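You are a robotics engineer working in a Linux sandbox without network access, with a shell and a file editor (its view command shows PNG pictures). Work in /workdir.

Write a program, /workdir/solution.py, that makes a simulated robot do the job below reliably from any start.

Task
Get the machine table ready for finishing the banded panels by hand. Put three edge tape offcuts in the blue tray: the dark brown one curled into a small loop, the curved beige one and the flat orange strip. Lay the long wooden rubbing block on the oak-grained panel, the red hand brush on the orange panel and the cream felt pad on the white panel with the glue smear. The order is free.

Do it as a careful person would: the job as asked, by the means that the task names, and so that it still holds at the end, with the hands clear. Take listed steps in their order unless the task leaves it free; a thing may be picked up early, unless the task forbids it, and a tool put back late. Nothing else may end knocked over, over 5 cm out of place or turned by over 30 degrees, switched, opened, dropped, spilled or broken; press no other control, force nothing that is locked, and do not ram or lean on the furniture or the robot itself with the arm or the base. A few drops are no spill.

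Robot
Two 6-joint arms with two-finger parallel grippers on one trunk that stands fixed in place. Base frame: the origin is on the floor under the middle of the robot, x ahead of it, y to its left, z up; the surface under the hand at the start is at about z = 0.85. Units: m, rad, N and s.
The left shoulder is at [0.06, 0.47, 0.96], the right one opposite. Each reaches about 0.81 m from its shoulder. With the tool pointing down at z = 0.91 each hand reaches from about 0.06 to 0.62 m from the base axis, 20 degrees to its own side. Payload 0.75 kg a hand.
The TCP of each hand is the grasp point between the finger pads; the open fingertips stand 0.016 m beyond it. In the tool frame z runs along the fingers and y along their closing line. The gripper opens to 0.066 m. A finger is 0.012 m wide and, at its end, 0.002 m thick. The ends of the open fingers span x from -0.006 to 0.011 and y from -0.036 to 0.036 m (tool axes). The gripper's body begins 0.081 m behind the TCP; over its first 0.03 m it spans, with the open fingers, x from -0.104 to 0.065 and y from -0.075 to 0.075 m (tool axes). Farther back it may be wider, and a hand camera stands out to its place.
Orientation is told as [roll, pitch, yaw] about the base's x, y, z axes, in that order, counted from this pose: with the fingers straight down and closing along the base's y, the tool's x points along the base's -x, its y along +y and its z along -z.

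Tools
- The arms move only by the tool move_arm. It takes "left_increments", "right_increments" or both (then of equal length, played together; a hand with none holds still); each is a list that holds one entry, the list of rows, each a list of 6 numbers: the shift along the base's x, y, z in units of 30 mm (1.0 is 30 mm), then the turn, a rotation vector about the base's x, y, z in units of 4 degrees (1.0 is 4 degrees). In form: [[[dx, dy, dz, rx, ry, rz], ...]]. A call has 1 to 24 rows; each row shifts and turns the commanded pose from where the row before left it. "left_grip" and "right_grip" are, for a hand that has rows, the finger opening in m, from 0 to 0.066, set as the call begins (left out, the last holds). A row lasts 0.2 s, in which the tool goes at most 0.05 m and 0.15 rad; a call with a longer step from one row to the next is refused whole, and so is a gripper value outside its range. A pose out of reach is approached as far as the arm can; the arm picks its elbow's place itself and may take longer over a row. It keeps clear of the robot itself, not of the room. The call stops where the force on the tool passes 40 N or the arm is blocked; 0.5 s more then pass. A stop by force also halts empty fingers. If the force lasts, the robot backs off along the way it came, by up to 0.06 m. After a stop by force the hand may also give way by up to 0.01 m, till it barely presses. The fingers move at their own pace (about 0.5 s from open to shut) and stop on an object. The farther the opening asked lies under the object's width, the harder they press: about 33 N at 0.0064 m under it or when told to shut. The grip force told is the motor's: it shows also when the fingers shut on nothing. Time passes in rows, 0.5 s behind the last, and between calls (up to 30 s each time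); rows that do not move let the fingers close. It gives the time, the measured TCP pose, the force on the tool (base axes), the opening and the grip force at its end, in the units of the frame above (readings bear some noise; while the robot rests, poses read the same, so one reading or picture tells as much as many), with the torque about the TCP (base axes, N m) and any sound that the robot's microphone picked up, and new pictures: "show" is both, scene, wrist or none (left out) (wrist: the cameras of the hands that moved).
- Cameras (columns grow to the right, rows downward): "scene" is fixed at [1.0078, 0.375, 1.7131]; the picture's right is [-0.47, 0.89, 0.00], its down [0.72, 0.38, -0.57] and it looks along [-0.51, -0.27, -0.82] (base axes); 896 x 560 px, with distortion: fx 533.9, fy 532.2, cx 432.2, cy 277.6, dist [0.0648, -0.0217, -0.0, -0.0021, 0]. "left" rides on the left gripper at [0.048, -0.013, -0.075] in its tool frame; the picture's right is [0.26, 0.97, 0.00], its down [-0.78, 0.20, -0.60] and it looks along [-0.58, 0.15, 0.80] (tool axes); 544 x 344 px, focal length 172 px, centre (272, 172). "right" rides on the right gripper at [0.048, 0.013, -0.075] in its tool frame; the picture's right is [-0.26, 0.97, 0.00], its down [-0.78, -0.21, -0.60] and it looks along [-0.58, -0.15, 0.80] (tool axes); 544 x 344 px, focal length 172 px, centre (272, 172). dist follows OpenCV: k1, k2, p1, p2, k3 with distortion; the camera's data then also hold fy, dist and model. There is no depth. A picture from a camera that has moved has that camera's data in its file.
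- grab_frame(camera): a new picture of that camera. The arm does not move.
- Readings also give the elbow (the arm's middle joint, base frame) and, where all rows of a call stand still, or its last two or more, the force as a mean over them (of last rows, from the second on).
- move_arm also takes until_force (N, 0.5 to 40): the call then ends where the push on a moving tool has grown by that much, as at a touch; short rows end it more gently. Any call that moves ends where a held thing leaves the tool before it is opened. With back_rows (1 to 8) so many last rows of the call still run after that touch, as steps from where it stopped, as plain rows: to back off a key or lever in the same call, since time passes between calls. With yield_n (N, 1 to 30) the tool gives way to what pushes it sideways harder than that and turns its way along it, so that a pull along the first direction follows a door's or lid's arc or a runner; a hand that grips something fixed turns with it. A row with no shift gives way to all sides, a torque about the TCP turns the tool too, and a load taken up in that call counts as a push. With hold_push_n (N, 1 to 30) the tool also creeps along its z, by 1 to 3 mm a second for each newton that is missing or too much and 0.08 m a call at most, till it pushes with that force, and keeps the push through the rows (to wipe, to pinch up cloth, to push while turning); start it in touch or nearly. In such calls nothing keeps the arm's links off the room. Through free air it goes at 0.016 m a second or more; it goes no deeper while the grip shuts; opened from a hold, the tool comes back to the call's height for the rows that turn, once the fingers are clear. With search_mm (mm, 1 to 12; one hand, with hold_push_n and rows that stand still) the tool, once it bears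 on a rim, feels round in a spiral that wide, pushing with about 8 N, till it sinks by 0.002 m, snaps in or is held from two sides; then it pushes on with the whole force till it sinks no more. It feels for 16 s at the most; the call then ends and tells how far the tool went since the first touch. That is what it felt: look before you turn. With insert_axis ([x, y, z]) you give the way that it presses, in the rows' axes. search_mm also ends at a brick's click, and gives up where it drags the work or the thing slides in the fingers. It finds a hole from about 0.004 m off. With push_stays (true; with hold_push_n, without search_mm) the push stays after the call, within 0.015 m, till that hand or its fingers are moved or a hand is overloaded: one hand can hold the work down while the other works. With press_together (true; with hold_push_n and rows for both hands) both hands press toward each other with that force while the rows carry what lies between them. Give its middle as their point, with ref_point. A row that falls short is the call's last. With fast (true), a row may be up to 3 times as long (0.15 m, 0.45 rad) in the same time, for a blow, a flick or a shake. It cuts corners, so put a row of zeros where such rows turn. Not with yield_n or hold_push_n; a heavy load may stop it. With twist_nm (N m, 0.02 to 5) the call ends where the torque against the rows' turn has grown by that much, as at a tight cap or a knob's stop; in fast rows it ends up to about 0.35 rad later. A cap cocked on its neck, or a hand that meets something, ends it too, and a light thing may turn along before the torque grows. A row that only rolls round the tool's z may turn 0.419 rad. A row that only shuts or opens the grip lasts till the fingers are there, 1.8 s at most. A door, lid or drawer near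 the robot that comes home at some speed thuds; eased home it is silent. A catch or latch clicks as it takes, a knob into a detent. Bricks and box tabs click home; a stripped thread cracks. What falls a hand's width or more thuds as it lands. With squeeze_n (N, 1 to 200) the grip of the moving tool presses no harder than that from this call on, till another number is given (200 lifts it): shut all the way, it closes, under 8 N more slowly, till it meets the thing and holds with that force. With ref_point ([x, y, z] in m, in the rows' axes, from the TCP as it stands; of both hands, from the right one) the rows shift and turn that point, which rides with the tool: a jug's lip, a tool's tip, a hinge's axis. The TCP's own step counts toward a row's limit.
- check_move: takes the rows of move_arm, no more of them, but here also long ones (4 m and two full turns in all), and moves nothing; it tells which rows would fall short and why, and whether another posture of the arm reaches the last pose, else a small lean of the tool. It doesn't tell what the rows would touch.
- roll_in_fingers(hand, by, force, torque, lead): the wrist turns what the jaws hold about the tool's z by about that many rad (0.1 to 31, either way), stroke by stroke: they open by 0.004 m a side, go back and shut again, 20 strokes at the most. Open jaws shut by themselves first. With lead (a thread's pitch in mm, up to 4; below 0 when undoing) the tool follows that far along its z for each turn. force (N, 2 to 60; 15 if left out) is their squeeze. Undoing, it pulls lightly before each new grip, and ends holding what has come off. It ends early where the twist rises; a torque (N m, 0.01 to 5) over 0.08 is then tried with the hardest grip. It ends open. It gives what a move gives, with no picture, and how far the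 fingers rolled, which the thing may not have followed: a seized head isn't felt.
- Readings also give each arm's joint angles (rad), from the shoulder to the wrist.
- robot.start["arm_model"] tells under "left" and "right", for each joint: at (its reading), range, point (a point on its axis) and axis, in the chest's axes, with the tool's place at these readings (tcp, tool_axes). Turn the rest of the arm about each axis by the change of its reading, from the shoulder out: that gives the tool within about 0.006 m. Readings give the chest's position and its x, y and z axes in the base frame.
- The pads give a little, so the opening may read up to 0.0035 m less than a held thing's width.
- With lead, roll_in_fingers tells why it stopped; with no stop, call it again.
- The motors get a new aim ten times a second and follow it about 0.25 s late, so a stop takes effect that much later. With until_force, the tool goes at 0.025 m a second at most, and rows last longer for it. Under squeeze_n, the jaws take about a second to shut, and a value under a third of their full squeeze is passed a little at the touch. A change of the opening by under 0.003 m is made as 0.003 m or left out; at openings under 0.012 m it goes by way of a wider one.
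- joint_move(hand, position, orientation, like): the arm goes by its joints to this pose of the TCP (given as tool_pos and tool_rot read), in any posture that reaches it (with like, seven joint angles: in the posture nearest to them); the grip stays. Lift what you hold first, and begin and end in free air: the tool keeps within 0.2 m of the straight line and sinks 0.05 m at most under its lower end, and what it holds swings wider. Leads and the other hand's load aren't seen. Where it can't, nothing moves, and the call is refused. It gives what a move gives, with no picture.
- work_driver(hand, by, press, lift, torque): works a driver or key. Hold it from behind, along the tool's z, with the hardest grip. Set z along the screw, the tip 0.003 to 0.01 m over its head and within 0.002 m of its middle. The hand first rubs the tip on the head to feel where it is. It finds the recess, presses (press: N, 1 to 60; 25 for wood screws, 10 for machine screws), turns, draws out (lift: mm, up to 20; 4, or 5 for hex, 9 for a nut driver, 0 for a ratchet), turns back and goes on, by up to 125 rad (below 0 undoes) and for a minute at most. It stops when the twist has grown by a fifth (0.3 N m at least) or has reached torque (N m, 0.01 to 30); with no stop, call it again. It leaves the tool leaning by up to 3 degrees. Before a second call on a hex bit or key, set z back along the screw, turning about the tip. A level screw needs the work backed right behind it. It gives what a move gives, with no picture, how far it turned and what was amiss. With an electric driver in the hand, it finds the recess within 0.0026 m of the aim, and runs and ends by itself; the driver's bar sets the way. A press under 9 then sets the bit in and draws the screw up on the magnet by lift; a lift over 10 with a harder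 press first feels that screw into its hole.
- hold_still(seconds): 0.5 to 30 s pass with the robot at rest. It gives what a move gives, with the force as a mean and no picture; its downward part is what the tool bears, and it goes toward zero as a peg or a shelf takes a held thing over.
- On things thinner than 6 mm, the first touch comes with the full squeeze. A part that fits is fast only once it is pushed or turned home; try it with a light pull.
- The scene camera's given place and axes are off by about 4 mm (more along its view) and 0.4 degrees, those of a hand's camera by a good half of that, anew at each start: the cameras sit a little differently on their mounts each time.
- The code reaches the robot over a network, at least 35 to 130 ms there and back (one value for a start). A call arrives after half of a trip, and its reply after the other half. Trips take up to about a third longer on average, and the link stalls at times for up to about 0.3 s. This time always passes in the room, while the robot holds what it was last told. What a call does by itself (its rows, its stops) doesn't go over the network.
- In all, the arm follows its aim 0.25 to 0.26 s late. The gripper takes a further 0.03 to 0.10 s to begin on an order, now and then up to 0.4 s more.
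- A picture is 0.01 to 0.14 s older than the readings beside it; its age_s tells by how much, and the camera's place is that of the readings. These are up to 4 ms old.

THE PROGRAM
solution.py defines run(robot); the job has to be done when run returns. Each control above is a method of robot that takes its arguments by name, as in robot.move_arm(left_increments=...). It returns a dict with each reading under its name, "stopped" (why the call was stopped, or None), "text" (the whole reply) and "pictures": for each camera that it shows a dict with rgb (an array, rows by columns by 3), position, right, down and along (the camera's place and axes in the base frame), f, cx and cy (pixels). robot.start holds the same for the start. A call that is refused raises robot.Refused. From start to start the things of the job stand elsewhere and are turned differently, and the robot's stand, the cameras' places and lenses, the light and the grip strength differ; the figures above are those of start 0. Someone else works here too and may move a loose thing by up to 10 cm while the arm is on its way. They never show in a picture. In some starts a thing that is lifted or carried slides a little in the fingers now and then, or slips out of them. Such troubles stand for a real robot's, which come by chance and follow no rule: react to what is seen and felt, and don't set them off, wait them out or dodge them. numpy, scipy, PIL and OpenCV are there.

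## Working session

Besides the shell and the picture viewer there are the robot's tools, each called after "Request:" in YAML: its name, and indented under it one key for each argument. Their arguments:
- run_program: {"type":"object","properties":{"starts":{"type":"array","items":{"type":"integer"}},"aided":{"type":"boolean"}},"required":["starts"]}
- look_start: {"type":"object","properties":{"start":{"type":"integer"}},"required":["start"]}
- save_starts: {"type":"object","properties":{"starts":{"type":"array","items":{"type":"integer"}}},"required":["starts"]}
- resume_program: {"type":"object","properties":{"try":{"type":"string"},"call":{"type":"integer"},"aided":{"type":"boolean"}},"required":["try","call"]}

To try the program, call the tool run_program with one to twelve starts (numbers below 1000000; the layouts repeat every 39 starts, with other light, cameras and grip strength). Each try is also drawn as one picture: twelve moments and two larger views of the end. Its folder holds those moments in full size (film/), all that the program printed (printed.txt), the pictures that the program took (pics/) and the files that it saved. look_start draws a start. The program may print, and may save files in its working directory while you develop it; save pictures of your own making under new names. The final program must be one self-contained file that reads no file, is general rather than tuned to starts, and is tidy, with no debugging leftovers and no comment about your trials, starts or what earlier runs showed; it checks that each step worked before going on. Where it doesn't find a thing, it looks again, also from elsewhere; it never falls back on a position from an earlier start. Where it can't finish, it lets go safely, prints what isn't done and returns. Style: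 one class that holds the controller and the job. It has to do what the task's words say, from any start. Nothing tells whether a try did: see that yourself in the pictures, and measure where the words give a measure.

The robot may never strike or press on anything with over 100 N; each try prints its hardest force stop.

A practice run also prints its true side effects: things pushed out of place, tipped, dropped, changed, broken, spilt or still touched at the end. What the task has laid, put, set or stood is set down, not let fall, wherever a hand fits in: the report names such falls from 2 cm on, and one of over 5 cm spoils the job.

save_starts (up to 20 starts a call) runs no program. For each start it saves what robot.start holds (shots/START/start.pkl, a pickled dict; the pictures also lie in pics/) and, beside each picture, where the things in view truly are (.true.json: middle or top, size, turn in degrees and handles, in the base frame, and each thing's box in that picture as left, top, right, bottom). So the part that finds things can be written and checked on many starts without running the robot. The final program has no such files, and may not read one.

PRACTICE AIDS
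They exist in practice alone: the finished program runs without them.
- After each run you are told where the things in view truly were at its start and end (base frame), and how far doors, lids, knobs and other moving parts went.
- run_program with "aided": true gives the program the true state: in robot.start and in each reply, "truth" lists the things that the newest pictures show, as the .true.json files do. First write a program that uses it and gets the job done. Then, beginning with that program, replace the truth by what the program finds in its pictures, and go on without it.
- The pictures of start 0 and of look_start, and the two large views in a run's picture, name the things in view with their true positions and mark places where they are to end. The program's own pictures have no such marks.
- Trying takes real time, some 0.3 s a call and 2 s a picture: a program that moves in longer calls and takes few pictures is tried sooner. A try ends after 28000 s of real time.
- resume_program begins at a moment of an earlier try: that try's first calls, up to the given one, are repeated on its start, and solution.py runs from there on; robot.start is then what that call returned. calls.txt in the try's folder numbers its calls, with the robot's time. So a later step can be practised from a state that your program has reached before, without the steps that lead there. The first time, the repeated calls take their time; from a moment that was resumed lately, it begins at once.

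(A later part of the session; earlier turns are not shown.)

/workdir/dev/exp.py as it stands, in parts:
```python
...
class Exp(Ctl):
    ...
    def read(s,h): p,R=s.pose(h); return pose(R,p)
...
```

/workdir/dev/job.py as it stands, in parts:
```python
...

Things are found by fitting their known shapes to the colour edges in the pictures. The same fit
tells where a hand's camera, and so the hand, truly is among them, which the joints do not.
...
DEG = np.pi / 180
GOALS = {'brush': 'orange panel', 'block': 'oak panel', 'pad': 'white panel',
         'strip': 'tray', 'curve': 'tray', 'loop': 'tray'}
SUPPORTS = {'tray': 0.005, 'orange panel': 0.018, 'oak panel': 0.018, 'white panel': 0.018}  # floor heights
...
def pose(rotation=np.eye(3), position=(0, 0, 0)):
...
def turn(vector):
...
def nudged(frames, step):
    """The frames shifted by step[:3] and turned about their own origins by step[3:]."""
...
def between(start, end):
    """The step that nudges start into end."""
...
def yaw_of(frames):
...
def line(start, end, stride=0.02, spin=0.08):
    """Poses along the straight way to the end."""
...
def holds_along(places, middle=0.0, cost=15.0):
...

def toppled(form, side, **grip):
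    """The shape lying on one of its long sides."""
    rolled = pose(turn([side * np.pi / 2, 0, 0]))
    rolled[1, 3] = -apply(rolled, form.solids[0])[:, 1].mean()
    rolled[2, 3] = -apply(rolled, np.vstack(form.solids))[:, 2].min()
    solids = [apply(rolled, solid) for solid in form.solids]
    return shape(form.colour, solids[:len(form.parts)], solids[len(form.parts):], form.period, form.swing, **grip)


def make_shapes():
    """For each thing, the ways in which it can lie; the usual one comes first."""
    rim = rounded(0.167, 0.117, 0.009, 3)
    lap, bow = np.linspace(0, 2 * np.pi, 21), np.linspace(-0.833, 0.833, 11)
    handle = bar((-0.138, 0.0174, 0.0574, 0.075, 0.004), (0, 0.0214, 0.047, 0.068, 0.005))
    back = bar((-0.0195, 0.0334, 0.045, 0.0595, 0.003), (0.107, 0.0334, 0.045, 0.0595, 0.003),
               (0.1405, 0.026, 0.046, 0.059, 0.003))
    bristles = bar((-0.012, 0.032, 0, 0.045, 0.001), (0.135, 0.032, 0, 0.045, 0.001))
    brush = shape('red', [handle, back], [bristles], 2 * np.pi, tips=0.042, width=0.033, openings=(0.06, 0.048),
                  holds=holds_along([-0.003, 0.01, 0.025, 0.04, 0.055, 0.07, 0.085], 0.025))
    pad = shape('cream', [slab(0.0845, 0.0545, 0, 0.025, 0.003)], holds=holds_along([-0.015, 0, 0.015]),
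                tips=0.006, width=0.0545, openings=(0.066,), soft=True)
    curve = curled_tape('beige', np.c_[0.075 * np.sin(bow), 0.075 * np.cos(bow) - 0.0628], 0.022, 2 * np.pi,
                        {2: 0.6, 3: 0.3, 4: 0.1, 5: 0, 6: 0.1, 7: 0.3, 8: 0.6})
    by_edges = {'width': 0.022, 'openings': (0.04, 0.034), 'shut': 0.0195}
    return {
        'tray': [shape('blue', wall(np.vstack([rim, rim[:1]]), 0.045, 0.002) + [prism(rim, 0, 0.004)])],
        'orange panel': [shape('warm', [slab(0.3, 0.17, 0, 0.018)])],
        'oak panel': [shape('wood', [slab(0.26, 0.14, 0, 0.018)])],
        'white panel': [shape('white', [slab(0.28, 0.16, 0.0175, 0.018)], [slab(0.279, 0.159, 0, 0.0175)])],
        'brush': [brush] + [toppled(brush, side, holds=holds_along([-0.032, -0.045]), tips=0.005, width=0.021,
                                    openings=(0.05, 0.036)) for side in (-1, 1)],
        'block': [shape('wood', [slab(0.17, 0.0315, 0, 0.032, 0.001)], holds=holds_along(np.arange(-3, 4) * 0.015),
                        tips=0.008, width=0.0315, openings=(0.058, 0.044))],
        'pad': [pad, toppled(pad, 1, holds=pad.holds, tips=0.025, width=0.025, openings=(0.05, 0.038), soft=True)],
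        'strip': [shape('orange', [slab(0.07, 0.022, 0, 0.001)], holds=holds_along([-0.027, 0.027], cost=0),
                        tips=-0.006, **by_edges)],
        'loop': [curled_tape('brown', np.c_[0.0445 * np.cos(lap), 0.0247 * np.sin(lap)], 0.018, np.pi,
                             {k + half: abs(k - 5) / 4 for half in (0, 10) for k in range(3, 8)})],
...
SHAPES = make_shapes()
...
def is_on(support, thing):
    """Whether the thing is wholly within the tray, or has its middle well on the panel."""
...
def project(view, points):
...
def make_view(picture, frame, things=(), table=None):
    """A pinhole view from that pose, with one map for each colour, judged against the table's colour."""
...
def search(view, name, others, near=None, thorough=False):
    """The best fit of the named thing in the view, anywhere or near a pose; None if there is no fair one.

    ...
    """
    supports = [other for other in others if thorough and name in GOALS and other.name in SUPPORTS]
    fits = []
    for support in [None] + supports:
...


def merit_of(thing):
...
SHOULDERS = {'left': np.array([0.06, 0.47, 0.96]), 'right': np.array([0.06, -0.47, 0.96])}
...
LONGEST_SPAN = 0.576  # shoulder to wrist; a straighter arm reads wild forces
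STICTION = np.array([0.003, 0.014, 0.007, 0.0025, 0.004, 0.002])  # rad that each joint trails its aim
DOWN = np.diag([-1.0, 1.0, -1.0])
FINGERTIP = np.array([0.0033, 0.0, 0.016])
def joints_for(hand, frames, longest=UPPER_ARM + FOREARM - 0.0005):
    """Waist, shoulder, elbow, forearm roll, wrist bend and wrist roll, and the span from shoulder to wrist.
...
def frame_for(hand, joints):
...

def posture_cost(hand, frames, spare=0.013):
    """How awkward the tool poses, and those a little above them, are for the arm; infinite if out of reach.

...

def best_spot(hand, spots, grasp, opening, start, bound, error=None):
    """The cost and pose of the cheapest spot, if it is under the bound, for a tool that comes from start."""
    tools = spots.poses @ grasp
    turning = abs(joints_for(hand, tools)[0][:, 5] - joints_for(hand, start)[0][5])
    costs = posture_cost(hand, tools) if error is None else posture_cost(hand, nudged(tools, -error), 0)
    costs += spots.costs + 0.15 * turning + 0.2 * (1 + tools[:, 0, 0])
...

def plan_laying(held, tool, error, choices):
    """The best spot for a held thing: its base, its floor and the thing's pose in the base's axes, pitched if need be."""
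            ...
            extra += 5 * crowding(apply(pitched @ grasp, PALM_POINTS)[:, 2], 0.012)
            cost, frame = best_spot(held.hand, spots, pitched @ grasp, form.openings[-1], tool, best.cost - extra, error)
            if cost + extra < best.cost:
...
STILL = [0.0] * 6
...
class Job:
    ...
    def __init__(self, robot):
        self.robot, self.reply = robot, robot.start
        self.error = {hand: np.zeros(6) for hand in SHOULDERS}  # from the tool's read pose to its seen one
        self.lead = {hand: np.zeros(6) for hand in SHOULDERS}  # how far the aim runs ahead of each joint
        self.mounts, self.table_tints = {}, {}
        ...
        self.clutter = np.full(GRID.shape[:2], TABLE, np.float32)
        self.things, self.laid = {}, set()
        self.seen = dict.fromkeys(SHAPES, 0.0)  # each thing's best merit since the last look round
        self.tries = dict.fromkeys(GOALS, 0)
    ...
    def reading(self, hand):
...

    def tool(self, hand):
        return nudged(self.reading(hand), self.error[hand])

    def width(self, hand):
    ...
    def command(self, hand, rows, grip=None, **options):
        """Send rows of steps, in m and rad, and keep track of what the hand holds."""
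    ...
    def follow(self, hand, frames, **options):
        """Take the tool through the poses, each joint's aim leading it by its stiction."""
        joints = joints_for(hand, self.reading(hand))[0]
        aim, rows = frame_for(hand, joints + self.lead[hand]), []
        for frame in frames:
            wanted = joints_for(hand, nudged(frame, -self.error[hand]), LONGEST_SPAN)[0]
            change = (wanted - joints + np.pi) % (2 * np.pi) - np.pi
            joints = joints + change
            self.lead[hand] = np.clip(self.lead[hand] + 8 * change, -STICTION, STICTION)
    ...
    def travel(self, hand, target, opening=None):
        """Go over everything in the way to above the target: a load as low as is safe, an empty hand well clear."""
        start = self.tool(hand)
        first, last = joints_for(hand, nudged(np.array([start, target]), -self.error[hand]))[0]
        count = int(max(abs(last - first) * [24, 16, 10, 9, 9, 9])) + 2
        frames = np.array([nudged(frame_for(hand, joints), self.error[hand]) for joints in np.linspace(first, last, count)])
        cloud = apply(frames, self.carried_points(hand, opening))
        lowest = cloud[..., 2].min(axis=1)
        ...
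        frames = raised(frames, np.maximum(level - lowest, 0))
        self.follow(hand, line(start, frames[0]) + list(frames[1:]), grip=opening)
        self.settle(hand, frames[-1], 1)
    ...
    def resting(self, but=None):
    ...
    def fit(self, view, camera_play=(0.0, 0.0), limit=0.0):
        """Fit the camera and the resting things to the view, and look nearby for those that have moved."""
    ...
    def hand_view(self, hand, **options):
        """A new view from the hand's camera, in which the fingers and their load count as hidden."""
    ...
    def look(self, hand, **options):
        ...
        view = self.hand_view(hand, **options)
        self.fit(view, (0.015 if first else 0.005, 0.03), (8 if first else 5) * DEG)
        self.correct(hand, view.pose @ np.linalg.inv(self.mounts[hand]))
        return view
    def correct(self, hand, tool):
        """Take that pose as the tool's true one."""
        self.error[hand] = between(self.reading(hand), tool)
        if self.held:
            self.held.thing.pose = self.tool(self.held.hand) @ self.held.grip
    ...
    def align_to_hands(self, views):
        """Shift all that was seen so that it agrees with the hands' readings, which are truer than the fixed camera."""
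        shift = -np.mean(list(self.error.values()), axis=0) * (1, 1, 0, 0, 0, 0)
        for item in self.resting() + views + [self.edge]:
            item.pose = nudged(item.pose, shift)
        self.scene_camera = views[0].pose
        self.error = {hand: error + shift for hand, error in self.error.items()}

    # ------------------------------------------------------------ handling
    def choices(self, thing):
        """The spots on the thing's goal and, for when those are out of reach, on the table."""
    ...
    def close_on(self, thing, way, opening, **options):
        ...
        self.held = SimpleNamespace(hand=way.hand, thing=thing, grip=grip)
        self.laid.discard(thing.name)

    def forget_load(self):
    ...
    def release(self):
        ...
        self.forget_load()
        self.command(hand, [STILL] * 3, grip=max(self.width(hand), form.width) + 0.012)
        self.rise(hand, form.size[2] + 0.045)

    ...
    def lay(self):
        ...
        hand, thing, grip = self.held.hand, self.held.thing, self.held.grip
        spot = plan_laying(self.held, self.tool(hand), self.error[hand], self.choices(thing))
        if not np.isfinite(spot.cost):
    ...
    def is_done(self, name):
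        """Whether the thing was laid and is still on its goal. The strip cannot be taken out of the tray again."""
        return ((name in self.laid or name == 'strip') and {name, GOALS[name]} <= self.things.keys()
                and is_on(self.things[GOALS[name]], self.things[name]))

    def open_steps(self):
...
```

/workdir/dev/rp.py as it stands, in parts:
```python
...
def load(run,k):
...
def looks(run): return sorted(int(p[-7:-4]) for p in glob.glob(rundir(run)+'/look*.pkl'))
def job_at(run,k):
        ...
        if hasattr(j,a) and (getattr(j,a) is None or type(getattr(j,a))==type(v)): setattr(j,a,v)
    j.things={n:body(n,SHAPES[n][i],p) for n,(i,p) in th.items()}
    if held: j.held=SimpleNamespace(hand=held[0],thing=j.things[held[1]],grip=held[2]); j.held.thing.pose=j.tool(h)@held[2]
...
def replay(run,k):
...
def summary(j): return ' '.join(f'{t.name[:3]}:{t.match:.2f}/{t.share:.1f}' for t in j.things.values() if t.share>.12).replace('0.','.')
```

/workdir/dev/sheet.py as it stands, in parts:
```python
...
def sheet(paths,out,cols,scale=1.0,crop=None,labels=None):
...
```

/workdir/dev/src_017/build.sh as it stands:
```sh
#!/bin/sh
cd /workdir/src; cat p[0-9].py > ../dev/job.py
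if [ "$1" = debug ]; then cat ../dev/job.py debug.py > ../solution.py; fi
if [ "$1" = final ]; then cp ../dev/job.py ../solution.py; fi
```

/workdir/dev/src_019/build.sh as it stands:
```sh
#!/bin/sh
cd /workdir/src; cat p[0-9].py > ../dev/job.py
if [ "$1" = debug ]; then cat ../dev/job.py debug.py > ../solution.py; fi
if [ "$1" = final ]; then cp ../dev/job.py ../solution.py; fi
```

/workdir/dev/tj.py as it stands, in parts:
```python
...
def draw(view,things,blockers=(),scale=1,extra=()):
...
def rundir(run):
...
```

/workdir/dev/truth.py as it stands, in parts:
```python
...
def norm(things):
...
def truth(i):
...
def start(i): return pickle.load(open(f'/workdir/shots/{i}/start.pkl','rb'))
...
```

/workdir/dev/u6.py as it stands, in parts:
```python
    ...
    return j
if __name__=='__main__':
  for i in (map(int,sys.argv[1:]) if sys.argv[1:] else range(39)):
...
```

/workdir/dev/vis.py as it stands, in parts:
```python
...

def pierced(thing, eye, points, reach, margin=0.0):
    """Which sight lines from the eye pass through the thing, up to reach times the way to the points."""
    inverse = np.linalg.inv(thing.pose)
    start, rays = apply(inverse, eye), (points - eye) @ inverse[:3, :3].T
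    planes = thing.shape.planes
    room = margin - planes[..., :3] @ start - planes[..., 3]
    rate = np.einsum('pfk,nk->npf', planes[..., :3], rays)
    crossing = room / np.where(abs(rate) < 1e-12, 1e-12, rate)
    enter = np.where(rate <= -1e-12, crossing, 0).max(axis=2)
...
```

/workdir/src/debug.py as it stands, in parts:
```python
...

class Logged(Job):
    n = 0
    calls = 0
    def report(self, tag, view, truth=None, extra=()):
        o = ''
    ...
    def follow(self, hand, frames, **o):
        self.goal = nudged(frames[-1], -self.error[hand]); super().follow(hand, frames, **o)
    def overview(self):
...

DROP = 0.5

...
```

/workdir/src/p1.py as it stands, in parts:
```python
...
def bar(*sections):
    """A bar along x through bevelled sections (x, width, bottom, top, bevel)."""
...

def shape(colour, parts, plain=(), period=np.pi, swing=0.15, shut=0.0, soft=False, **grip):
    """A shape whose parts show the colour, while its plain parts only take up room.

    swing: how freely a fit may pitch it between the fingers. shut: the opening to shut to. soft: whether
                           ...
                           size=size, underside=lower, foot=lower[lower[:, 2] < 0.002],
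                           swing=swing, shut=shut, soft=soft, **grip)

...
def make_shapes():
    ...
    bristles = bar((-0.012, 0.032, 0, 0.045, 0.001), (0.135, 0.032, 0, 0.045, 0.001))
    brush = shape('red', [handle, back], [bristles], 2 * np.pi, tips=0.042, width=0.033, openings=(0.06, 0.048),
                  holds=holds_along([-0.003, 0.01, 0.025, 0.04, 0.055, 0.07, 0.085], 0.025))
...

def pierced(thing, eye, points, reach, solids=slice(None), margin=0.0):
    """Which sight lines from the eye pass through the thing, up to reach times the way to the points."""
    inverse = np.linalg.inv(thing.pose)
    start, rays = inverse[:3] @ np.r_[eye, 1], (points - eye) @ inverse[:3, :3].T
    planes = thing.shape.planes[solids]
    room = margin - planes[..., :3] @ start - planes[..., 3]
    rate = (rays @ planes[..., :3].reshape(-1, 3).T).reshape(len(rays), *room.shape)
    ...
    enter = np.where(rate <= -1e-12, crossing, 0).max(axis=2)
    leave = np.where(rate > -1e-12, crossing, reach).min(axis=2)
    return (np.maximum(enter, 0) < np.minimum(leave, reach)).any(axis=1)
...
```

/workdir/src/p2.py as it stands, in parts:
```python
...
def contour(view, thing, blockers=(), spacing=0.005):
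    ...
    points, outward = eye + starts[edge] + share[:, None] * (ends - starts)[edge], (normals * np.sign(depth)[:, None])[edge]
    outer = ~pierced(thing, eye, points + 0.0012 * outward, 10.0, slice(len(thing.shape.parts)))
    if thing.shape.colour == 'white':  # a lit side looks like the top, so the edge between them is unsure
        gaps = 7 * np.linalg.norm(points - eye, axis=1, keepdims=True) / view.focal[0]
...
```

```bash
cd /workdir; cp -r src dev/src_022; python - <<'E'
import re
def sub(path, pairs):
    s=open(path).read()
    for a,b in pairs:
        assert s.count(a)==1,(path,a,s.count(a))
        s=s.replace(a,b)
    open(path,'w').write(s)

sub('src/p3.py',[('''def posture_cost(hand, frames, spare=0.013):''','''def jacobian(hand, joints):
    """How the tool moves with each joint and with a shift of the whole arm."""
    frame = frame_for(hand, joints)
    steps = [between(frame, frame_for(hand, joints + 1e-5 * axis)) / 1e-5 for axis in np.eye(6)]
    return np.c_[np.transpose(steps), np.eye(6, 3)]


def posture_cost(hand, frames, spare=0.013):'''),
('''DOWN = np.diag''','''FLAWS = np.array([0.014, 0.005, 0.006, 0.045, 0.027, 0.035, 0.005, 0.005, 0.002])  # the joints' offsets, then the arm's
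DRIFT = np.repeat([0.0015, 0.003, 0.002], 3)  # how far these may change from one look to the next
SIGHT = np.repeat([0.0005, 0.002], 3)  # how finely a look tells the tool's place and turn
DOWN = np.diag''')])

sub('src/p4.py',[('''def best_spot(hand, spots, grasp, opening, start, bound, error=None):
    """The cost and pose of the cheapest spot, if it is under the bound, for a tool that comes from start."""''',
'''def best_spot(hand, spots, grasp, opening, start, bound, shift=None):
    """The cost and pose of the cheapest spot, if it is under the bound, for a tool that comes from start.

    Where the arm's shift is known, its whole reach may be used.
    """'''),
('''posture_cost(hand, tools) if error is None else posture_cost(hand, nudged(tools, -error), 0)''','''posture_cost(hand, tools) if shift is None else posture_cost(hand, pose(position=-shift) @ tools, 0)'''),
('''def plan_laying(held, tool, error, choices):''','''def plan_laying(held, tool, shift, choices):'''),
('''tool, best.cost - extra, error)''','''tool, best.cost - extra, shift)''')])

sub('src/p5.py',[
('''        self.error = {hand: np.zeros(6) for hand in SHOULDERS}  # from the tool's read pose to its seen one
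''','''        self.flaws = {hand: np.zeros(9) for hand in SHOULDERS}  # how far each joint and the arm lie off their readings
        self.doubt = {hand: np.diag(FLAWS ** 2) for hand in SHOULDERS}  # the covariance of those flaws
'''),
('''        self.things, self.laid = {}, set()
''','''        self.things, self.taken, self.laid = {}, set(), set()
'''),
('''    def tool(self, hand):
        return nudged(self.reading(hand), self.error[hand])
''','''    def joints(self, hand):
        return joints_for(hand, self.reading(hand))[0]

    def tool_at(self, hand, joints):
        """Where the tool truly is when the joints read so."""
        return pose(position=self.flaws[hand][6:]) @ frame_for(hand, joints + self.flaws[hand][:6])

    def joints_at(self, hand, tool):
        """What the joints read when the tool is truly there, or as near to it as the arm should stretch."""
        return joints_for(hand, pose(position=-self.flaws[hand][6:]) @ tool, LONGEST_SPAN)[0] - self.flaws[hand][:6]

    def tool(self, hand):
        return self.tool_at(hand, self.joints(hand))
'''),
('''        joints = joints_for(hand, self.reading(hand))[0]
        aim, rows''','''        joints = self.joints(hand)
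        aim, rows'''),
('''            wanted = joints_for(hand, nudged(frame, -self.error[hand]), LONGEST_SPAN)[0]
            change = (wanted - joints + np.pi) % (2 * np.pi) - np.pi
''','''            change = (self.joints_at(hand, frame) - joints + np.pi) % (2 * np.pi) - np.pi
'''),
('''        start = self.tool(hand)
        first, last = joints_for(hand, nudged(np.array([start, target]), -self.error[hand]))[0]
        count = int(max(abs(last - first) * [24, 16, 10, 9, 9, 9])) + 2
        frames = np.array([nudged(frame_for(hand, joints), self.error[hand]) for joints in np.linspace(first, last, count)])
''','''        first, last = self.joints(hand), self.joints_at(hand, target)
        count = int(max(abs(last - first) * [24, 16, 10, 9, 9, 9])) + 2
        frames = np.array([self.tool_at(hand, joints) for joints in np.linspace(first, last, count)])
        if self.held:  # it stays over the table, where it could be taken again after a slip
            inward = (np.linalg.inv(self.edge.pose) @ frames @ self.held.grip)[:, :1, 3]
            frames[:, :3, 3] += np.maximum(0.055 - inward, 0) * self.edge.pose[:3, 0]
'''),
('''line(start, frames[0]) + list''','''line(self.tool(hand), frames[0]) + list'''),
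('''        self.fit(view, (0.015 if first else 0.005, 0.03), (8 if first else 5) * DEG)
''','''        self.fit(view, (0.015, 0.03) if first else (0.005, 0.015), (8 if first else 4) * DEG)
'''),
('''        """Take that pose as the tool's true one."""
        self.error[hand] = between(self.reading(hand), tool)
''','''        """Learn the arm's flaws from the tool's true pose, by a step of a Kalman filter."""
        slopes = jacobian(hand, self.joints(hand) + self.flaws[hand][:6])
        doubt = self.doubt[hand] + np.diag(DRIFT ** 2)
        gain = doubt @ slopes.T @ np.linalg.inv(slopes @ doubt @ slopes.T + np.diag(SIGHT ** 2))
        self.flaws[hand] += gain @ between(self.tool(hand), tool)
        self.doubt[hand] = doubt - gain @ slopes @ doubt
'''),
('''        shift = -np.mean(list(self.error.values()), axis=0) * (1, 1, 0, 0, 0, 0)
        for item in self.resting() + views + [self.edge]:
            item.pose = nudged(item.pose, shift)
        self.scene_camera = views[0].pose
        self.error = {hand: error + shift for hand, error in self.error.items()}
''','''        shift = np.mean([self.reading(hand) - self.tool(hand) for hand in SHOULDERS], axis=0)[:3, 3] * (1, 1, 0)
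        for item in self.resting() + views + [self.edge]:
            item.pose = pose(position=shift) @ item.pose
        self.scene_camera = views[0].pose
        for flaws in self.flaws.values():
            flaws[6:] += shift
'''),
('''        self.laid.discard(thing.name)
''','''        self.taken.add(thing.name)
        self.laid.discard(thing.name)
'''),
('''        self.command(hand, [STILL] * 3, grip=max(self.width(hand), form.width) + 0.012)
''','''        width = max(self.width(hand), form.width)
        if form.size[2] > 0.05:  # a tall thing settles between the fingers first, lest it topple
            self.command(hand, [STILL] * 6, grip=width + 0.005)
        self.command(hand, [STILL] * 3, grip=width + 0.012)
'''),
('''self.tool(hand), self.error[hand], self.choices(thing))''','''self.tool(hand), self.flaws[hand][6:], self.choices(thing))'''),
('''        """Whether the thing was laid and is still on its goal. The strip cannot be taken out of the tray again."""
        return ((name in self.laid or name == 'strip') and {name, GOALS[name]} <= self.things.keys()
                and is_on(self.things[GOALS[name]], self.things[name]))
''','''        """Whether the thing was laid and is still on its goal. An offcut that slipped into the tray is left there."""
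        handled = self.taken if GOALS.get(name) == 'tray' else self.laid
        return name in handled and is_on(self.things[GOALS[name]], self.things[name])
'''),
])
sub('src/p2.py',[('''    supports = [other for other in others if thorough and name in GOALS and other.name in SUPPORTS]
''','''    places = ['tray'] if name == 'strip' else SUPPORTS  # the edges of the orange panel would pass for the strip
    supports = [other for other in others if thorough and name in GOALS and other.name in places]
''')])
sub('src/p1.py',[('''def toppled(form, side, **grip):
    """The shape lying on one of its long sides."""
    rolled = pose(turn([side * np.pi / 2, 0, 0]))
''','''def toppled(form, quarters, pitch=0.0, **grip):
    """The shape rolled over by so many quarter turns."""
    rolled = pose(turn([quarters * np.pi / 2, 0, 0]) @ turn([0, pitch, 0]))
'''),
('''tips=0.042, width=0.033''','''tips=0.034, width=0.033'''),
('''    by_edges = {''','''    by_handle = {'holds': holds_along([-0.036, -0.048]), 'tips': 0.005, 'width': 0.021, 'openings': (0.05, 0.036)}
    by_edges = {'''),
('''        'brush': [brush] + [toppled(brush, side, holds=holds_along([-0.032, -0.045]), tips=0.005, width=0.021,
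                                    openings=(0.05, 0.036)) for side in (-1, 1)],
''','''        'brush': [brush, toppled(brush, -1, **by_handle), toppled(brush, 1, **by_handle),
                  toppled(brush, 2, -0.057, **by_handle)],
''')])

sub('src/debug.py',[
('''class Logged(Job):
''','''class Logged(Job):
    @property
    def error(self): return {h: between(self.reading(h), self.tool(h)) for h in SHOULDERS}
'''),
('''self.goal = nudged(frames[-1], -self.error[hand]);''','''self.goal = frame_for(hand, self.joints_at(hand, frames[-1]));'''),
('''DROP = 0.5''','''DROP = 0'''),
(''' d{np.linalg.norm((self.error[hand] - self.e0)[:3]) * 1000:.1f}\'''',''' d{np.linalg.norm((self.error[hand] - self.e0)[:3]) * 1000:.1f}/{np.linalg.norm((self.error[hand] - self.e0)[3:]) / DEG:.1f}\''''),
('''        self.g0, self.e0 = self.held and self.held.grip, self.error[hand].copy()
        try: self.view = super().hand_view(hand, **o)
''','''        self.g0 = self.held and self.held.grip
        try: self.view = super().hand_view(hand, **o); self.e0 = self.error[hand]
'''),
('''    def lay(self):
''','''    def release(self):
        h = self.held.hand; n = self.held.thing.name
        super().release()
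    def lay(self):
'''),
])
E
grep -n "self.error" src/p5.py; src/build.sh debug; cd dev; export OMP_NUM_THREADS=1 OPENBLAS_NUM_THREADS=1; python - <<'E'
from job import *
b=SHAPES['brush'][3]
for s in b.solids: print(np.round(s.min(0),4),np.round(s.max(0),4), np.round(s[s[:,2].argmin()],4))
print(len(b.foot), b.foot[:,0].min(), b.foot[:,0].max())
E
cat w4.py
```

```text
[-0.142  -0.0107  0.    ] [-0.0027  0.0107  0.021 ] [-0.0039 -0.0057  0.    ]
[-0.0229 -0.0167  0.001 ] [0.1377 0.0167 0.0241] [ 0.1369 -0.01    0.001 ]
[-0.0145 -0.016   0.0153] [0.1348 0.016  0.0686] [0.1322 0.015  0.0153]
60 -0.14204856515396108 0.13765123912226623
from rp import *
from sheet import sheet
import sys
ims=[];L=[]
for a in sys.argv[1:]:
    run,k=a.split('/'); j,h,rep=job_at(run,int(k)); v=j.look(h); print(a,summary(j))
    ims.append(draw(v,list(j.things.values()))); L.append(a)
sheet(ims,'/workdir/view/a.png',3,labels=L)
```

```bash
cd /workdir/dev; export OMP_NUM_THREADS=1 OPENBLAS_NUM_THREADS=1; python - <<'E'
s=open('rp.py').read()
s=s.replace("    j.things={n:body","    if 'error' in s:\n        for _ in range(4): j.correct(h,nudged(j.reading(h),s['error'][h]))\n    j.things={n:body")
open('rp.py','w').write(s)
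E
sed -n 14,32p ../runs/022_start124/log.txt | cut -c1-200; python - <<'E'
from rp import *
from sheet import sheet
import truth,time
ims=[];L=[]
for run,k in (('22:124',9),('22:124',11),('22:124',12),('22:119',82),('22:119',83),('22:119',80)):
    try: j,h,v,rep=replay(run,k)
    except Exception as e: print(run,k,e); continue
    t=time.time(); f=search(v,'brush',j.resting(but='brush'),None,True); T=truth.norm(rep['truth']).get('brush')
    print(run,k,h,f and (round(merit_of(f),2),[s is f.shape for s in SHAPES['brush']].index(True),f.pose[:3,3],round(yaw_of(f.pose)/DEG)),T and (T['centre'],T['yaw'],T['tilt']),round(time.time()-t,1))
    if f: j.things['brush']=f
    ims.append(draw(v,list(j.things.values()))); L.append(f'{run}/{k}')
sheet(ims,'/workdir/view/a.png',3,labels=L)
E
```

```text
LAY brush c 25
INJECT drop brush silent [466.3 333.5 965.3]
RECOVER c 31 None the brush is not in the fingers
SURVEY
    find brush near  False 
  #7 c34 scene edge 0.2250 -0.2 tra:.79/1.0 ora:.94/1.0 oak:.96/1.0 whi:1.00/1.0 bru:.00/1.0 blo:.86/.8 pad:.77/1.0 str:1.00/1.0 loo:1.00/1.0 cur:.92/1.0
  #8 c35 l t64 z1.084 err[-0.7 3.4 2.9][-1.5 -3.0 0.6] d7.6 tra:.93/.6 ora:.77/.9 oak:.99/.2 bru:.00/1.0<187> pad:.65/.3 loo:.99/1.0 cur:.98/.9
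  #9 c36 r t65 z1.078 err[0.2 -2.7 2.4][-0.6 -2.0 2.8] d0.9 ora:1.00/.4 oak:.99/.7 whi:.98/1.0 bru:.00/.4<187> blo:.74/.9 pad:.80/.5
    find brush   False 
    find brush   False 
    find brush   False 
    find brush  thorough False 
    find brush  thorough False 
    find brush  thorough False 
    find brush near  False 
  #10 c40 l t82 z1.001 err[-1.8 0.1 6.5][-1.9 -2.9 -0.0] d5.1 ora:1.00/.5 oak:.99/.3 bru:.00/.7<187>
    find brush  thorough False 
  #11 c45 r t94 z0.998 err[-0.7 0.5 -0.2][0.8 -1.0 3.2] d4.2 ora:1.00/.5 oak:.99/.9 whi:.99/.4 bru:.00/.5<187> blo:.99/.6 pad:.78/.6 str:.99/.8
    find brush  thorough False 
22:124 9 right None ([0.513, 0.313, 0.88], -100.0, 177) 0.4
22:124 11 right None ([0.513, 0.313, 0.88], -100.0, 177) 0.4
22:124 12 left None ([0.513, 0.313, 0.88], -100.0, 177) 3.2
22:119 82 left (np.float64(0.68), 3, array([0.8143, 0.6062, 0.85  ]), -94) ([0.808, 0.278, 0.898], -174.0, 175) 1.9
22:119 83 right (np.float64(0.78), 3, array([0.841, 0.265, 0.868]), 26) ([0.808, 0.278, 0.898], -174.0, 175) 1.3
22:119 80 left None ([0.808, 0.278, 0.898], -174.0, 175) 1.1
```

View /workdir/view/a.png

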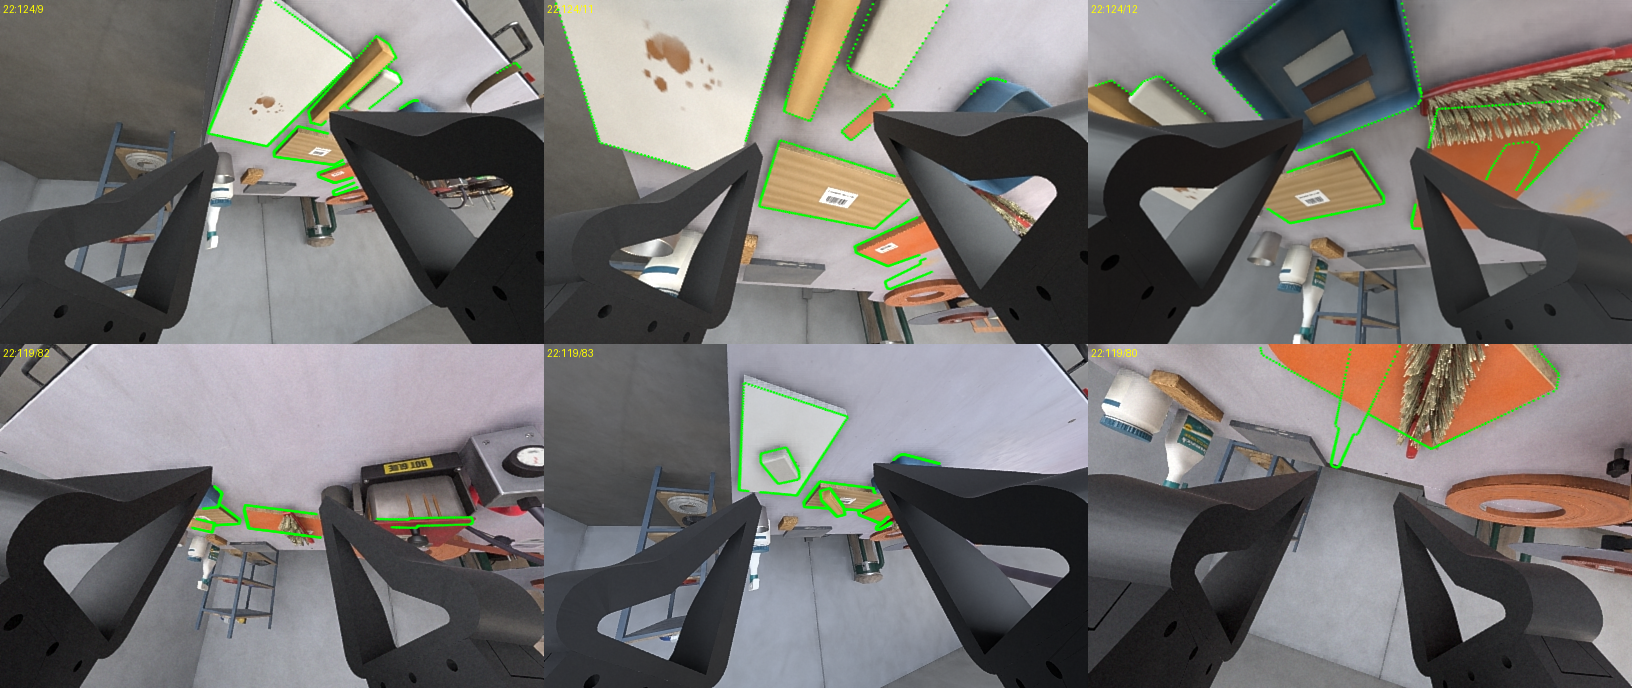

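```bash
cd /workdir/dev; export OMP_NUM_THREADS=1 OPENBLAS_NUM_THREADS=1; ls ../runs/022_start124/pics | grep scene | head -5; cat > x4.py <<'E'
from rp import *
from sheet import sheet
import truth,time,json
def scene(run,k,idx):
    j,h,rep=job_at(run,k)
    p=sorted(glob.glob(rundir(run)+'/pics/*scene.png'))[idx]; c=json.load(open(p[:-3]+'json'))
    pic=dict(h0=None); pic=dict(_t_start['pictures']['scene']); pic.update({k:v for k,v in c.items() if k in pic}); pic['rgb']=np.array(Image.open(p).convert('RGB'))
    return j,make_view(pic,j.scene_camera,j.things.values()),rep
_t_start=start(0)
if __name__=='__main__':
    ims=[];L=[]
    for run,k,idx in (('22:124',9,3),('22:119',83,-1),('22:120',looks('22:120')[-1],-1),('22:128',looks('22:128')[-1],-1)):
        j,v,rep=scene(run,k,idx)
        f=search(v,'brush',j.resting(but='brush'),None,True); T=truth.norm(rep['truth']).get('brush')
        print(run,k,f and (round(merit_of(f),2),[s is f.shape for s in SHAPES['brush']].index(True),f.pose[:3,3],round(yaw_of(f.pose)/DEG)),T and (T['centre'],T['yaw'],T['tilt']))
        if f: j.things['brush']=f
        im=draw(v,[j.things['brush']]); u=project(v,np.array(T['centre'] if T else j.things['brush'].pose[:3,3]))
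        ims.append(im.crop((u[0]-130,u[1]-130,u[0]+130,u[1]+130)).resize((390,390))); L.append(f'{run}/{k}')
    sheet(ims,'/workdir/view/a.png',4,labels=L)
E
python x4.py
```

```text
000_scene.json
000_scene.png
009_scene.json
009_scene.png
013_scene.json
22:124 9 None ([0.513, 0.313, 0.88], -100.0, 177)
22:119 83 None ([0.808, 0.278, 0.898], -174.0, 175)
22:120 167 (np.float64(0.66), 3, array([0.6486, 0.2932, 0.868 ]), -2) ([0.646, 0.294, 0.898], -2.0, 177)
22:128 119 (np.float64(0.95), 2, array([0.6542, 0.2581, 0.868 ]), -28) ([0.663, 0.276, 0.886], -29.0, 90)
```

View /workdir/view/a.png

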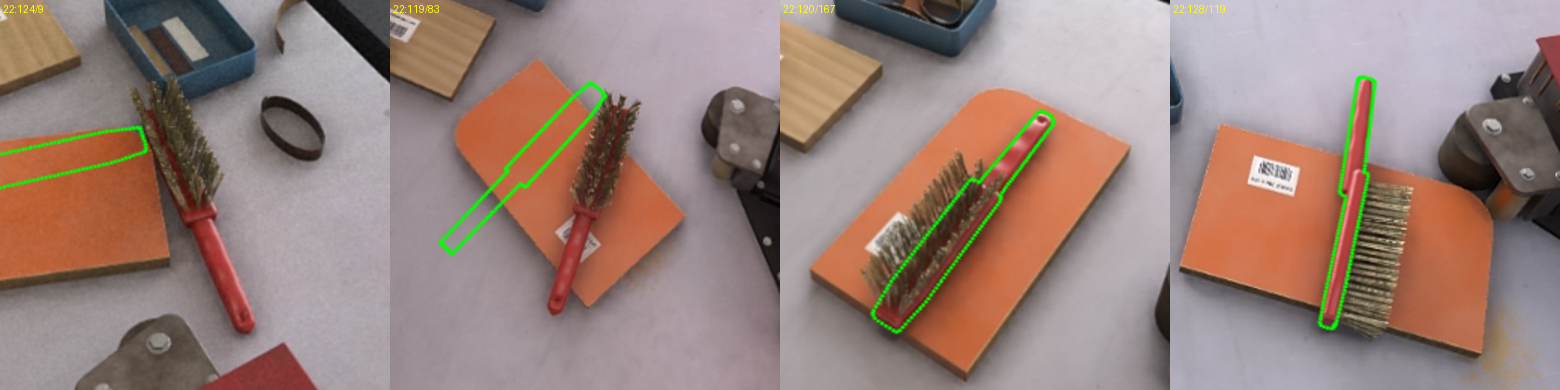

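```bash
cd /workdir; cat > dev/ed.py <<'E'
def sub(path, pairs):
    path='/workdir/src/'+path
    s=open(path).read()
    for a,b in pairs:
        assert s.count(a)==1,(path,a,s.count(a))
        s=s.replace(a,b)
    open(path,'w').write(s)
E
cd dev; python - <<'E'
from ed import sub
sub('p1.py',[('''def pierced(thing, eye, points, reach, solids=slice(None), margin=0.0):
    """Which sight lines from the eye pass through the thing, up to reach times the way to the points."""
    inverse = np.linalg.inv(thing.pose)
    start, rays = inverse[:3] @ np.r_[eye, 1], (points - eye) @ inverse[:3, :3].T
    planes = thing.shape.planes[solids]
''','''def pierced(thing, eye, points, reach, margin=0.0):
    """Which sight lines from the eye pass through the thing, up to reach times the way to the points.

    The reach may differ for each of its solids.
    """
    inverse, planes = np.linalg.inv(thing.pose), thing.shape.planes
    start, rays = inverse[:3] @ np.r_[eye, 1], (points - eye) @ inverse[:3, :3].T
'''),
('''crossing, reach).min(axis=2)''','''crossing, np.inf).min(axis=2)'''),
('''    brush = shape('red',''','''    splayed = np.vstack([bristles, bar((-0.012, 0.062, 0.004, 0.006, 0), (0.145, 0.062, 0.004, 0.006, 0))])
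    brush = shape('red','''),
('''toppled(brush, 2, -0.057, **by_handle)''','''toppled(shape('red', [handle, back], [splayed], 2 * np.pi), 2, -0.057, **by_handle)'''),
])
sub('p2.py',[('''    outer = ~pierced(thing, eye, points + 0.0012 * outward, 10.0, slice(len(thing.shape.parts)))
''','''    coloured = np.arange(len(thing.shape.solids)) < len(thing.shape.parts)  # these blend in also from behind
    outer = ~pierced(thing, eye, points + 0.0012 * outward, np.where(coloured, 10.0, 0.99))
''')])
E
../src/build.sh debug; export OMP_NUM_THREADS=1 OPENBLAS_NUM_THREADS=1; python x4.py; python - <<'E'
from rp import *
import truth,time
for run,k in (('22:124',8),('22:124',12),('22:124',13),('22:124',14),('22:124',15),('22:119',82),('22:119',83),('22:119',80)):
    try: j,h,v,rep=replay(run,k)
    except Exception as e: print(run,k,e); continue
    t=time.time(); f=search(v,'brush',j.resting(but='brush'),None,True); T=truth.norm(rep['truth']).get('brush')
    print(run,k,h,f and (round(merit_of(f),2),[s is f.shape for s in SHAPES['brush']].index(True),f.pose[:3,3],round(yaw_of(f.pose)/DEG)),T and (T['centre'],T['yaw'],T['tilt']),round(time.time()-t,1))
E
```

```text
22:124 9 (np.float64(0.96), 3, array([0.5137, 0.3094, 0.85  ]), -100) ([0.513, 0.313, 0.88], -100.0, 177)
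22:119 83 (np.float64(0.94), 3, array([0.8057, 0.2825, 0.868 ]), -174) ([0.808, 0.278, 0.898], -174.0, 175)
22:120 167 (np.float64(0.92), 3, array([0.65  , 0.2932, 0.868 ]), -2) ([0.646, 0.294, 0.898], -2.0, 177)
22:128 119 (np.float64(0.96), 2, array([0.6541, 0.2582, 0.868 ]), -28) ([0.663, 0.276, 0.886], -29.0, 90)
22:124 8 left (np.float64(0.97), 3, array([0.5135, 0.3138, 0.85  ]), -100) ([0.513, 0.313, 0.88], -100.0, 177) 2.9
22:124 12 left None ([0.513, 0.313, 0.88], -100.0, 177) 2.4
22:124 13 left None ([0.513, 0.313, 0.88], -100.0, 177) 1.2
22:124 14 right (np.float64(0.92), 3, array([0.5175, 0.3296, 0.85  ]), -101) ([0.513, 0.313, 0.88], -100.0, 177) 2.4
22:124 15 left (np.float64(0.69), 3, array([0.5147, 0.3165, 0.85  ]), 77) ([0.513, 0.313, 0.88], -100.0, 177) 2.6
22:119 82 left (np.float64(0.85), 3, array([0.7928, 0.228 , 0.868 ]), 158) ([0.808, 0.278, 0.898], -174.0, 175) 1.6
22:119 83 right (np.float64(0.74), 2, array([0.8659, 0.2781, 0.868 ]), -153) ([0.808, 0.278, 0.898], -174.0, 175) 1.1
22:119 80 left None ([0.808, 0.278, 0.898], -174.0, 175) 0.8
```

View /workdir/view/a.png

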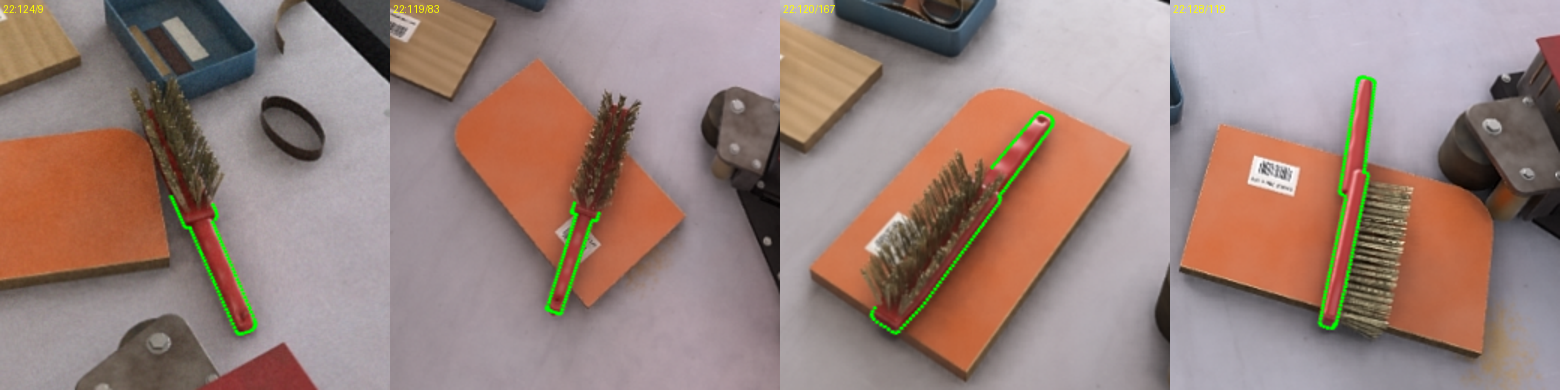

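```bash
cd /workdir/dev; export OMP_NUM_THREADS=1 OPENBLAS_NUM_THREADS=1; python - <<'E'
from rp import *
import re
for run in ('21:78','21:103','21:110','21:115','22:130'):
    ks=looks(run)
    for k in ks[:2]:
        j,h,v,rep=replay(run,k)
        old=load(run,ks[3])[1]['mounts'][h]; e=between(old,j.mounts[h])
        h,s,_=load(run,ks[2]); 
        print(run,k,np.round(e[:3]*1000,2),np.round(e[3:]/DEG,2),summary(j))
    for k in ks[4:40:9]:
        j,h,v,rep=replay(run,k); ln=[l for l in open(rundir(run)+'/log.txt') if l.startswith(f'  #{k} ')][0]
        e=between(j.reading(h),j.tool(h)); print('   ',np.round(e[:3]*1000,1),np.round(e[3:]/DEG,1),summary(j)); print('   ',re.sub(r'dgrip\S+ \S+ \S+ \S+ \S+|<\d+>','',ln[ln.index('err'):]).strip())
E
```

```text
21:78 1 [-0.22 -0.05  0.81] [0. 0. 0.] tra:.69/.2 ora:.91/.9 oak:.93/.2 bru:.95/.8 loo:.99/1.0 cur:.97/1.0
21:78 2 [-0.02 -0.    0.2 ] [-0.  0.  0.] tra:.73/.7 oak:.98/.7 whi:1.00/.8 blo:.93/.7 pad:.93/.8 str:1.00/1.0 loo:.97/1.0 cur:.96/1.0
    [ 3.5  2.9 -1.2] [ 2.9 -0.  -2.2] bru:.94/.7
    err[3.5 2.9 -1.2][2.9 -0.0 -2.2] d0.0  w0.0357 bru:.94/.7
    [ 0.8 -1.5  5.6] [ 3.3 -1.2 -1.8] tra:.84/.4 oak:.98/.6 blo:.96/.9
    err[1.3 -1.3 5.8][3.3 -0.9 -1.5] d2.2 tra:.81/.4 oak:.98/.6 blo:.96/.9
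    [-2.5  1.2  1. ] [ 3.3 -0.7 -1.1] blo:1.00/.1 str:1.00/.6
    err[-2.5 1.2 1.0][3.2 -0.6 -1.2] d1.0  w0.0218 blo:1.00/.1 str:1.00/.6
    [-5.1  3.8  1.9] [ 3.1  0.7 -0.6] tra:.90/.5 blo:.99/.5 str:1.00/1.0
    err[-5.2 3.4 1.8][3.3 0.6 -0.5] d1.1 tra:.90/.5 blo:.99/.5 str:1.00/1.0
21:103 1 [-0.31  0.4   1.13] [-0.  0.  0.] tra:.66/.3 ora:.70/.9 oak:.98/.5 bru:.91/1.0 loo:.87/.2 cur:.84/1.0
21:103 2 [ 0.   -0.   -0.03] [-0.  0.  0.] tra:.97/.5 ora:1.00/.6 oak:.99/1.0 whi:.99/.7 blo:1.00/1.0 pad:.96/1.0 str:1.00/1.0 cur:.98/1.0
    [ 0.8  8.4 -5.3] [ 1.7  1.8 -0.5] bru:.98/.6 loo:.98/.9
    err[0.6 8.4 -4.9][1.8 1.9 -0.4] d1.2 w0.0356 bru:.97/.6 loo:.98/.9
    [ 0.7 11.6 -6.2] [-2.2  2.8  3.2] tra:.24/.2 oak:.91/.4 blo:.97/.8
    err[0.7 10.9 -6.7][-1.7 2.2 3.5] d3.8 w0.0314 tra:.24/.2 oak:.92/.4 blo:.97/.8
    [ 2.6 -1.3 -4.6] [-3.3  2.6  0.9] oak:.98/.3 blo:1.00/.1 pad:.83/.2 str:1.00/1.0
    err[2.5 -1.5 -4.7][-3.2 2.5 1.1] d1.4 oak:.98/.3 blo:1.00/.1 pad:.79/.2 str:1.00/1.0
    [ 6.  -7.2 -3.7] [-4.3  0.8  0.7] tra:.92/.5 blo:1.00/.3 str:.93/.4 loo:.89/.6
    err[6.2 -7.3 -3.8][-4.2 0.9 0.4] d1.3  w0.0216 tra:.92/.5 blo:1.00/.3 str:.93/.4 loo:.89/.6
21:110 1 [-0.03  0.02  0.36] [ 0.  0. -0.] ora:.78/1.0 oak:.99/.4 bru:.95/.7 loo:.99/.9 cur:.88/.1
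21:110 2 [-0.06 -0.04  0.5 ] [ 0.  0. -0.] tra:.86/.8 ora:.91/.4 oak:.95/1.0 whi:.91/.9 bru:.88/.2 blo:1.00/1.0 pad:1.00/.8 str:1.00/1.0 loo:.98/1.0 cur:1.00/1.0
    [ 1.8 -0.7 -2.8] [ 5.  -2.6 -2.9] tra:.98/.2 ora:.75/.3 bru:.93/.6 loo:.91/.4
    err[2.0 -0.3 -2.3][5.0 -2.4 -3.1] d1.3  w0.0356 tra:.98/.2 ora:.76/.3 bru:.93/.6 loo:.92/.4
    [  1.2 -10.6   4.1] [ 5.3 -0.4 -2.5] oak:.99/.5 blo:1.00/.8
    err[1.3 -10.3 4.5][5.2 -0.1 -2.6] d1.1 w0.0315 oak:.99/.5 blo:1.00/.8
    [-6.5 -2.8  0.1] [ 3.7  1.3 -2.1] whi:.92/.1 pad:.97/.7 str:1.00/1.0
    err[-6.4 -2.5 -0.0][3.5 1.1 -2.4] d0.2 whi:.92/.1 pad:.97/.7 str:1.00/1.0
    [-4.2 -5.  -2.6] [ 2.6  2.7 -2.5] tra:.82/.4 whi:1.00/.2 str:.99/.4
    err[-4.3 -5.6 -2.8][2.9 3.1 -1.7] d3.3  w0.0218 tra:.82/.4 whi:.97/.2 str:.99/.4
21:115 1 [-0.03 -0.01  0.07] [ 0.  0. -0.] ora:.98/1.0 oak:.98/.4 bru:.83/1.0 pad:.73/.3 loo:.99/.9 cur:.90/1.0
21:115 2 [-0.08 -0.01  0.07] [-0.  0.  0.] tra:.72/.6 ora:.99/.5 oak:.99/.8 whi:1.00/.9 blo:.98/1.0 pad:.45/1.0 str:.99/1.0 cur:.95/1.0
    [ 2.7 -1.1  3.7] [ 3.2 -2.2 -1.9] bru:.88/.9
    err[2.7 -1.1 3.7][3.2 -2.2 -1.9] d0.0 w0.0356 bru:.89/.9
    [ 3.9 -4.6  7.8] [ 2.  -3.9  0.2] tra:.74/.1 oak:.95/.5 blo:.99/.8
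    err[3.8 -4.3 7.7][1.6 -3.8 -0.1] d2.6 w0.0315 tra:.75/.1 oak:.95/.5 blo:.99/.8
    [0.8 6.1 2.8] [ 3.6 -0.9  2.7] tra:.90/.3 whi:.88/.4 pad:.16/.2 str:1.00/1.0 cur:.87/.2
    err[0.2 5.9 2.1][4.2 -0.3 3.3] d7.3 tra:.88/.3 whi:.88/.4 pad:.22/.2 str:1.00/1.0 cur:.90/.2
    [-10.5   1.5  -4.4] [1.6 2.6 2.4] oak:.93/.3 whi:.95/.4 blo:.95/.4 str:.82/.6 cur:.96/.4
    err[-10.5 1.3 -4.2][1.5 2.7 2.5] d0.9  w0.0216 oak:.93/.3 whi:.94/.4 blo:.95/.4 str:.82/.6 cur:.97/.4
22:130 1 [-0.02  0.02  0.09] [-0.  0.  0.] tra:.95/.7 ora:.91/.7 oak:.94/.6 bru:.99/.8 blo:.87/.2 pad:.98/1.0 loo:.95/.5 cur:.94/1.0
22:130 2 [-0.01 -0.01  0.02] [-0.  0.  0.] oak:.81/.3 whi:.95/.9 blo:.78/.4 pad:.85/.8 cur:.99/.5
    [-7.2  4.1 -3.6] [-0.1 -0.7 -0.1] tra:.97/.3 bru:.96/.6
    err[-7.3 4.1 -3.3][-0.1 -0.7 -0.1] d0.5 w0.0356 tra:.98/.3 bru:.95/.6
    [-5.9  2.2 -0. ] [-0.1 -0.5 -0.4] ora:1.00/.2 oak:1.00/.5 whi:.85/.2 blo:.98/.7
    err[-5.8 2.2 -0.0][-0.2 -0.4 -0.4] d0.1 ora:1.00/.2 oak:1.00/.5 whi:.85/.2 blo:.97/.7
    [-6.4 -0.2 -1.3] [ 0.3 -0.1 -0.2] tra:.92/.2 oak:1.00/.1 blo:1.00/.2 str:.99/.8
    err[-6.4 -0.1 -1.3][0.3 -0.2 -0.1] d0.8  w0.0218 tra:.88/.2 oak:1.00/.1 blo:1.00/.2 str:.99/.8
    [-6.7  1.9 -0.7] [ 0.3  0.1 -0.4] tra:.97/.6 ora:.94/.4 oak:.95/.2 bru:.97/.4 blo:.96/.2 str:1.00/1.0
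    err[-6.6 1.9 -0.7][0.3 0.1 -0.3] d0.2 tra:.97/.6 ora:.94/.4 oak:.95/.2 bru:.96/.4 blo:.96/.2 str:1.00/1.0
```

```bash
cd /workdir/dev; python - <<'E'
from ed import sub
sub('p2.py',[('''    coloured = np.arange(len(thing.shape.solids)) < len(thing.shape.parts)  # these blend in also from behind
    outer = ~pierced(thing, eye, points + 0.0012 * outward, np.where(coloured, 10.0, 0.99))
''','''    coloured = np.arange(len(thing.shape.solids)) < len(thing.shape.parts)  # these blend in also from behind
    outer = ~pierced(thing, eye, points + 0.0012 * outward, np.where(coloured, 10.0, 0.99 * thing.shape.veiled))
''')])
sub('p1.py',[('''shut=0.0, soft=False, **grip):
    """A shape whose parts show the colour, while its plain parts only take up room.
''','''shut=0.0, soft=False, veiled=False, **grip):
    """A shape whose parts show the colour, while its plain parts only take up room or, if it is veiled, hide them.
'''),
('''swing=swing, shut=shut, soft=soft, **grip)''','''swing=swing, shut=shut, soft=soft, veiled=veiled, **grip)'''),
('''2, -0.057, **by_handle)''','''2, -0.057, veiled=True, **by_handle)''')])
E
../src/build.sh debug; export OMP_NUM_THREADS=1 OPENBLAS_NUM_THREADS=1; python x4.py; grep -n "^DROP" ../solution.py
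```

```text
22:124 9 (np.float64(0.96), 3, array([0.5137, 0.3094, 0.85  ]), -100) ([0.513, 0.313, 0.88], -100.0, 177)
22:119 83 (np.float64(0.94), 3, array([0.8057, 0.2825, 0.868 ]), -174) ([0.808, 0.278, 0.898], -174.0, 175)
22:120 167 (np.float64(0.92), 3, array([0.65  , 0.2932, 0.868 ]), -2) ([0.646, 0.294, 0.898], -2.0, 177)
22:128 119 (np.float64(0.95), 2, array([0.6542, 0.2581, 0.868 ]), -28) ([0.663, 0.276, 0.886], -29.0, 90)
1575:DROP = 0
```

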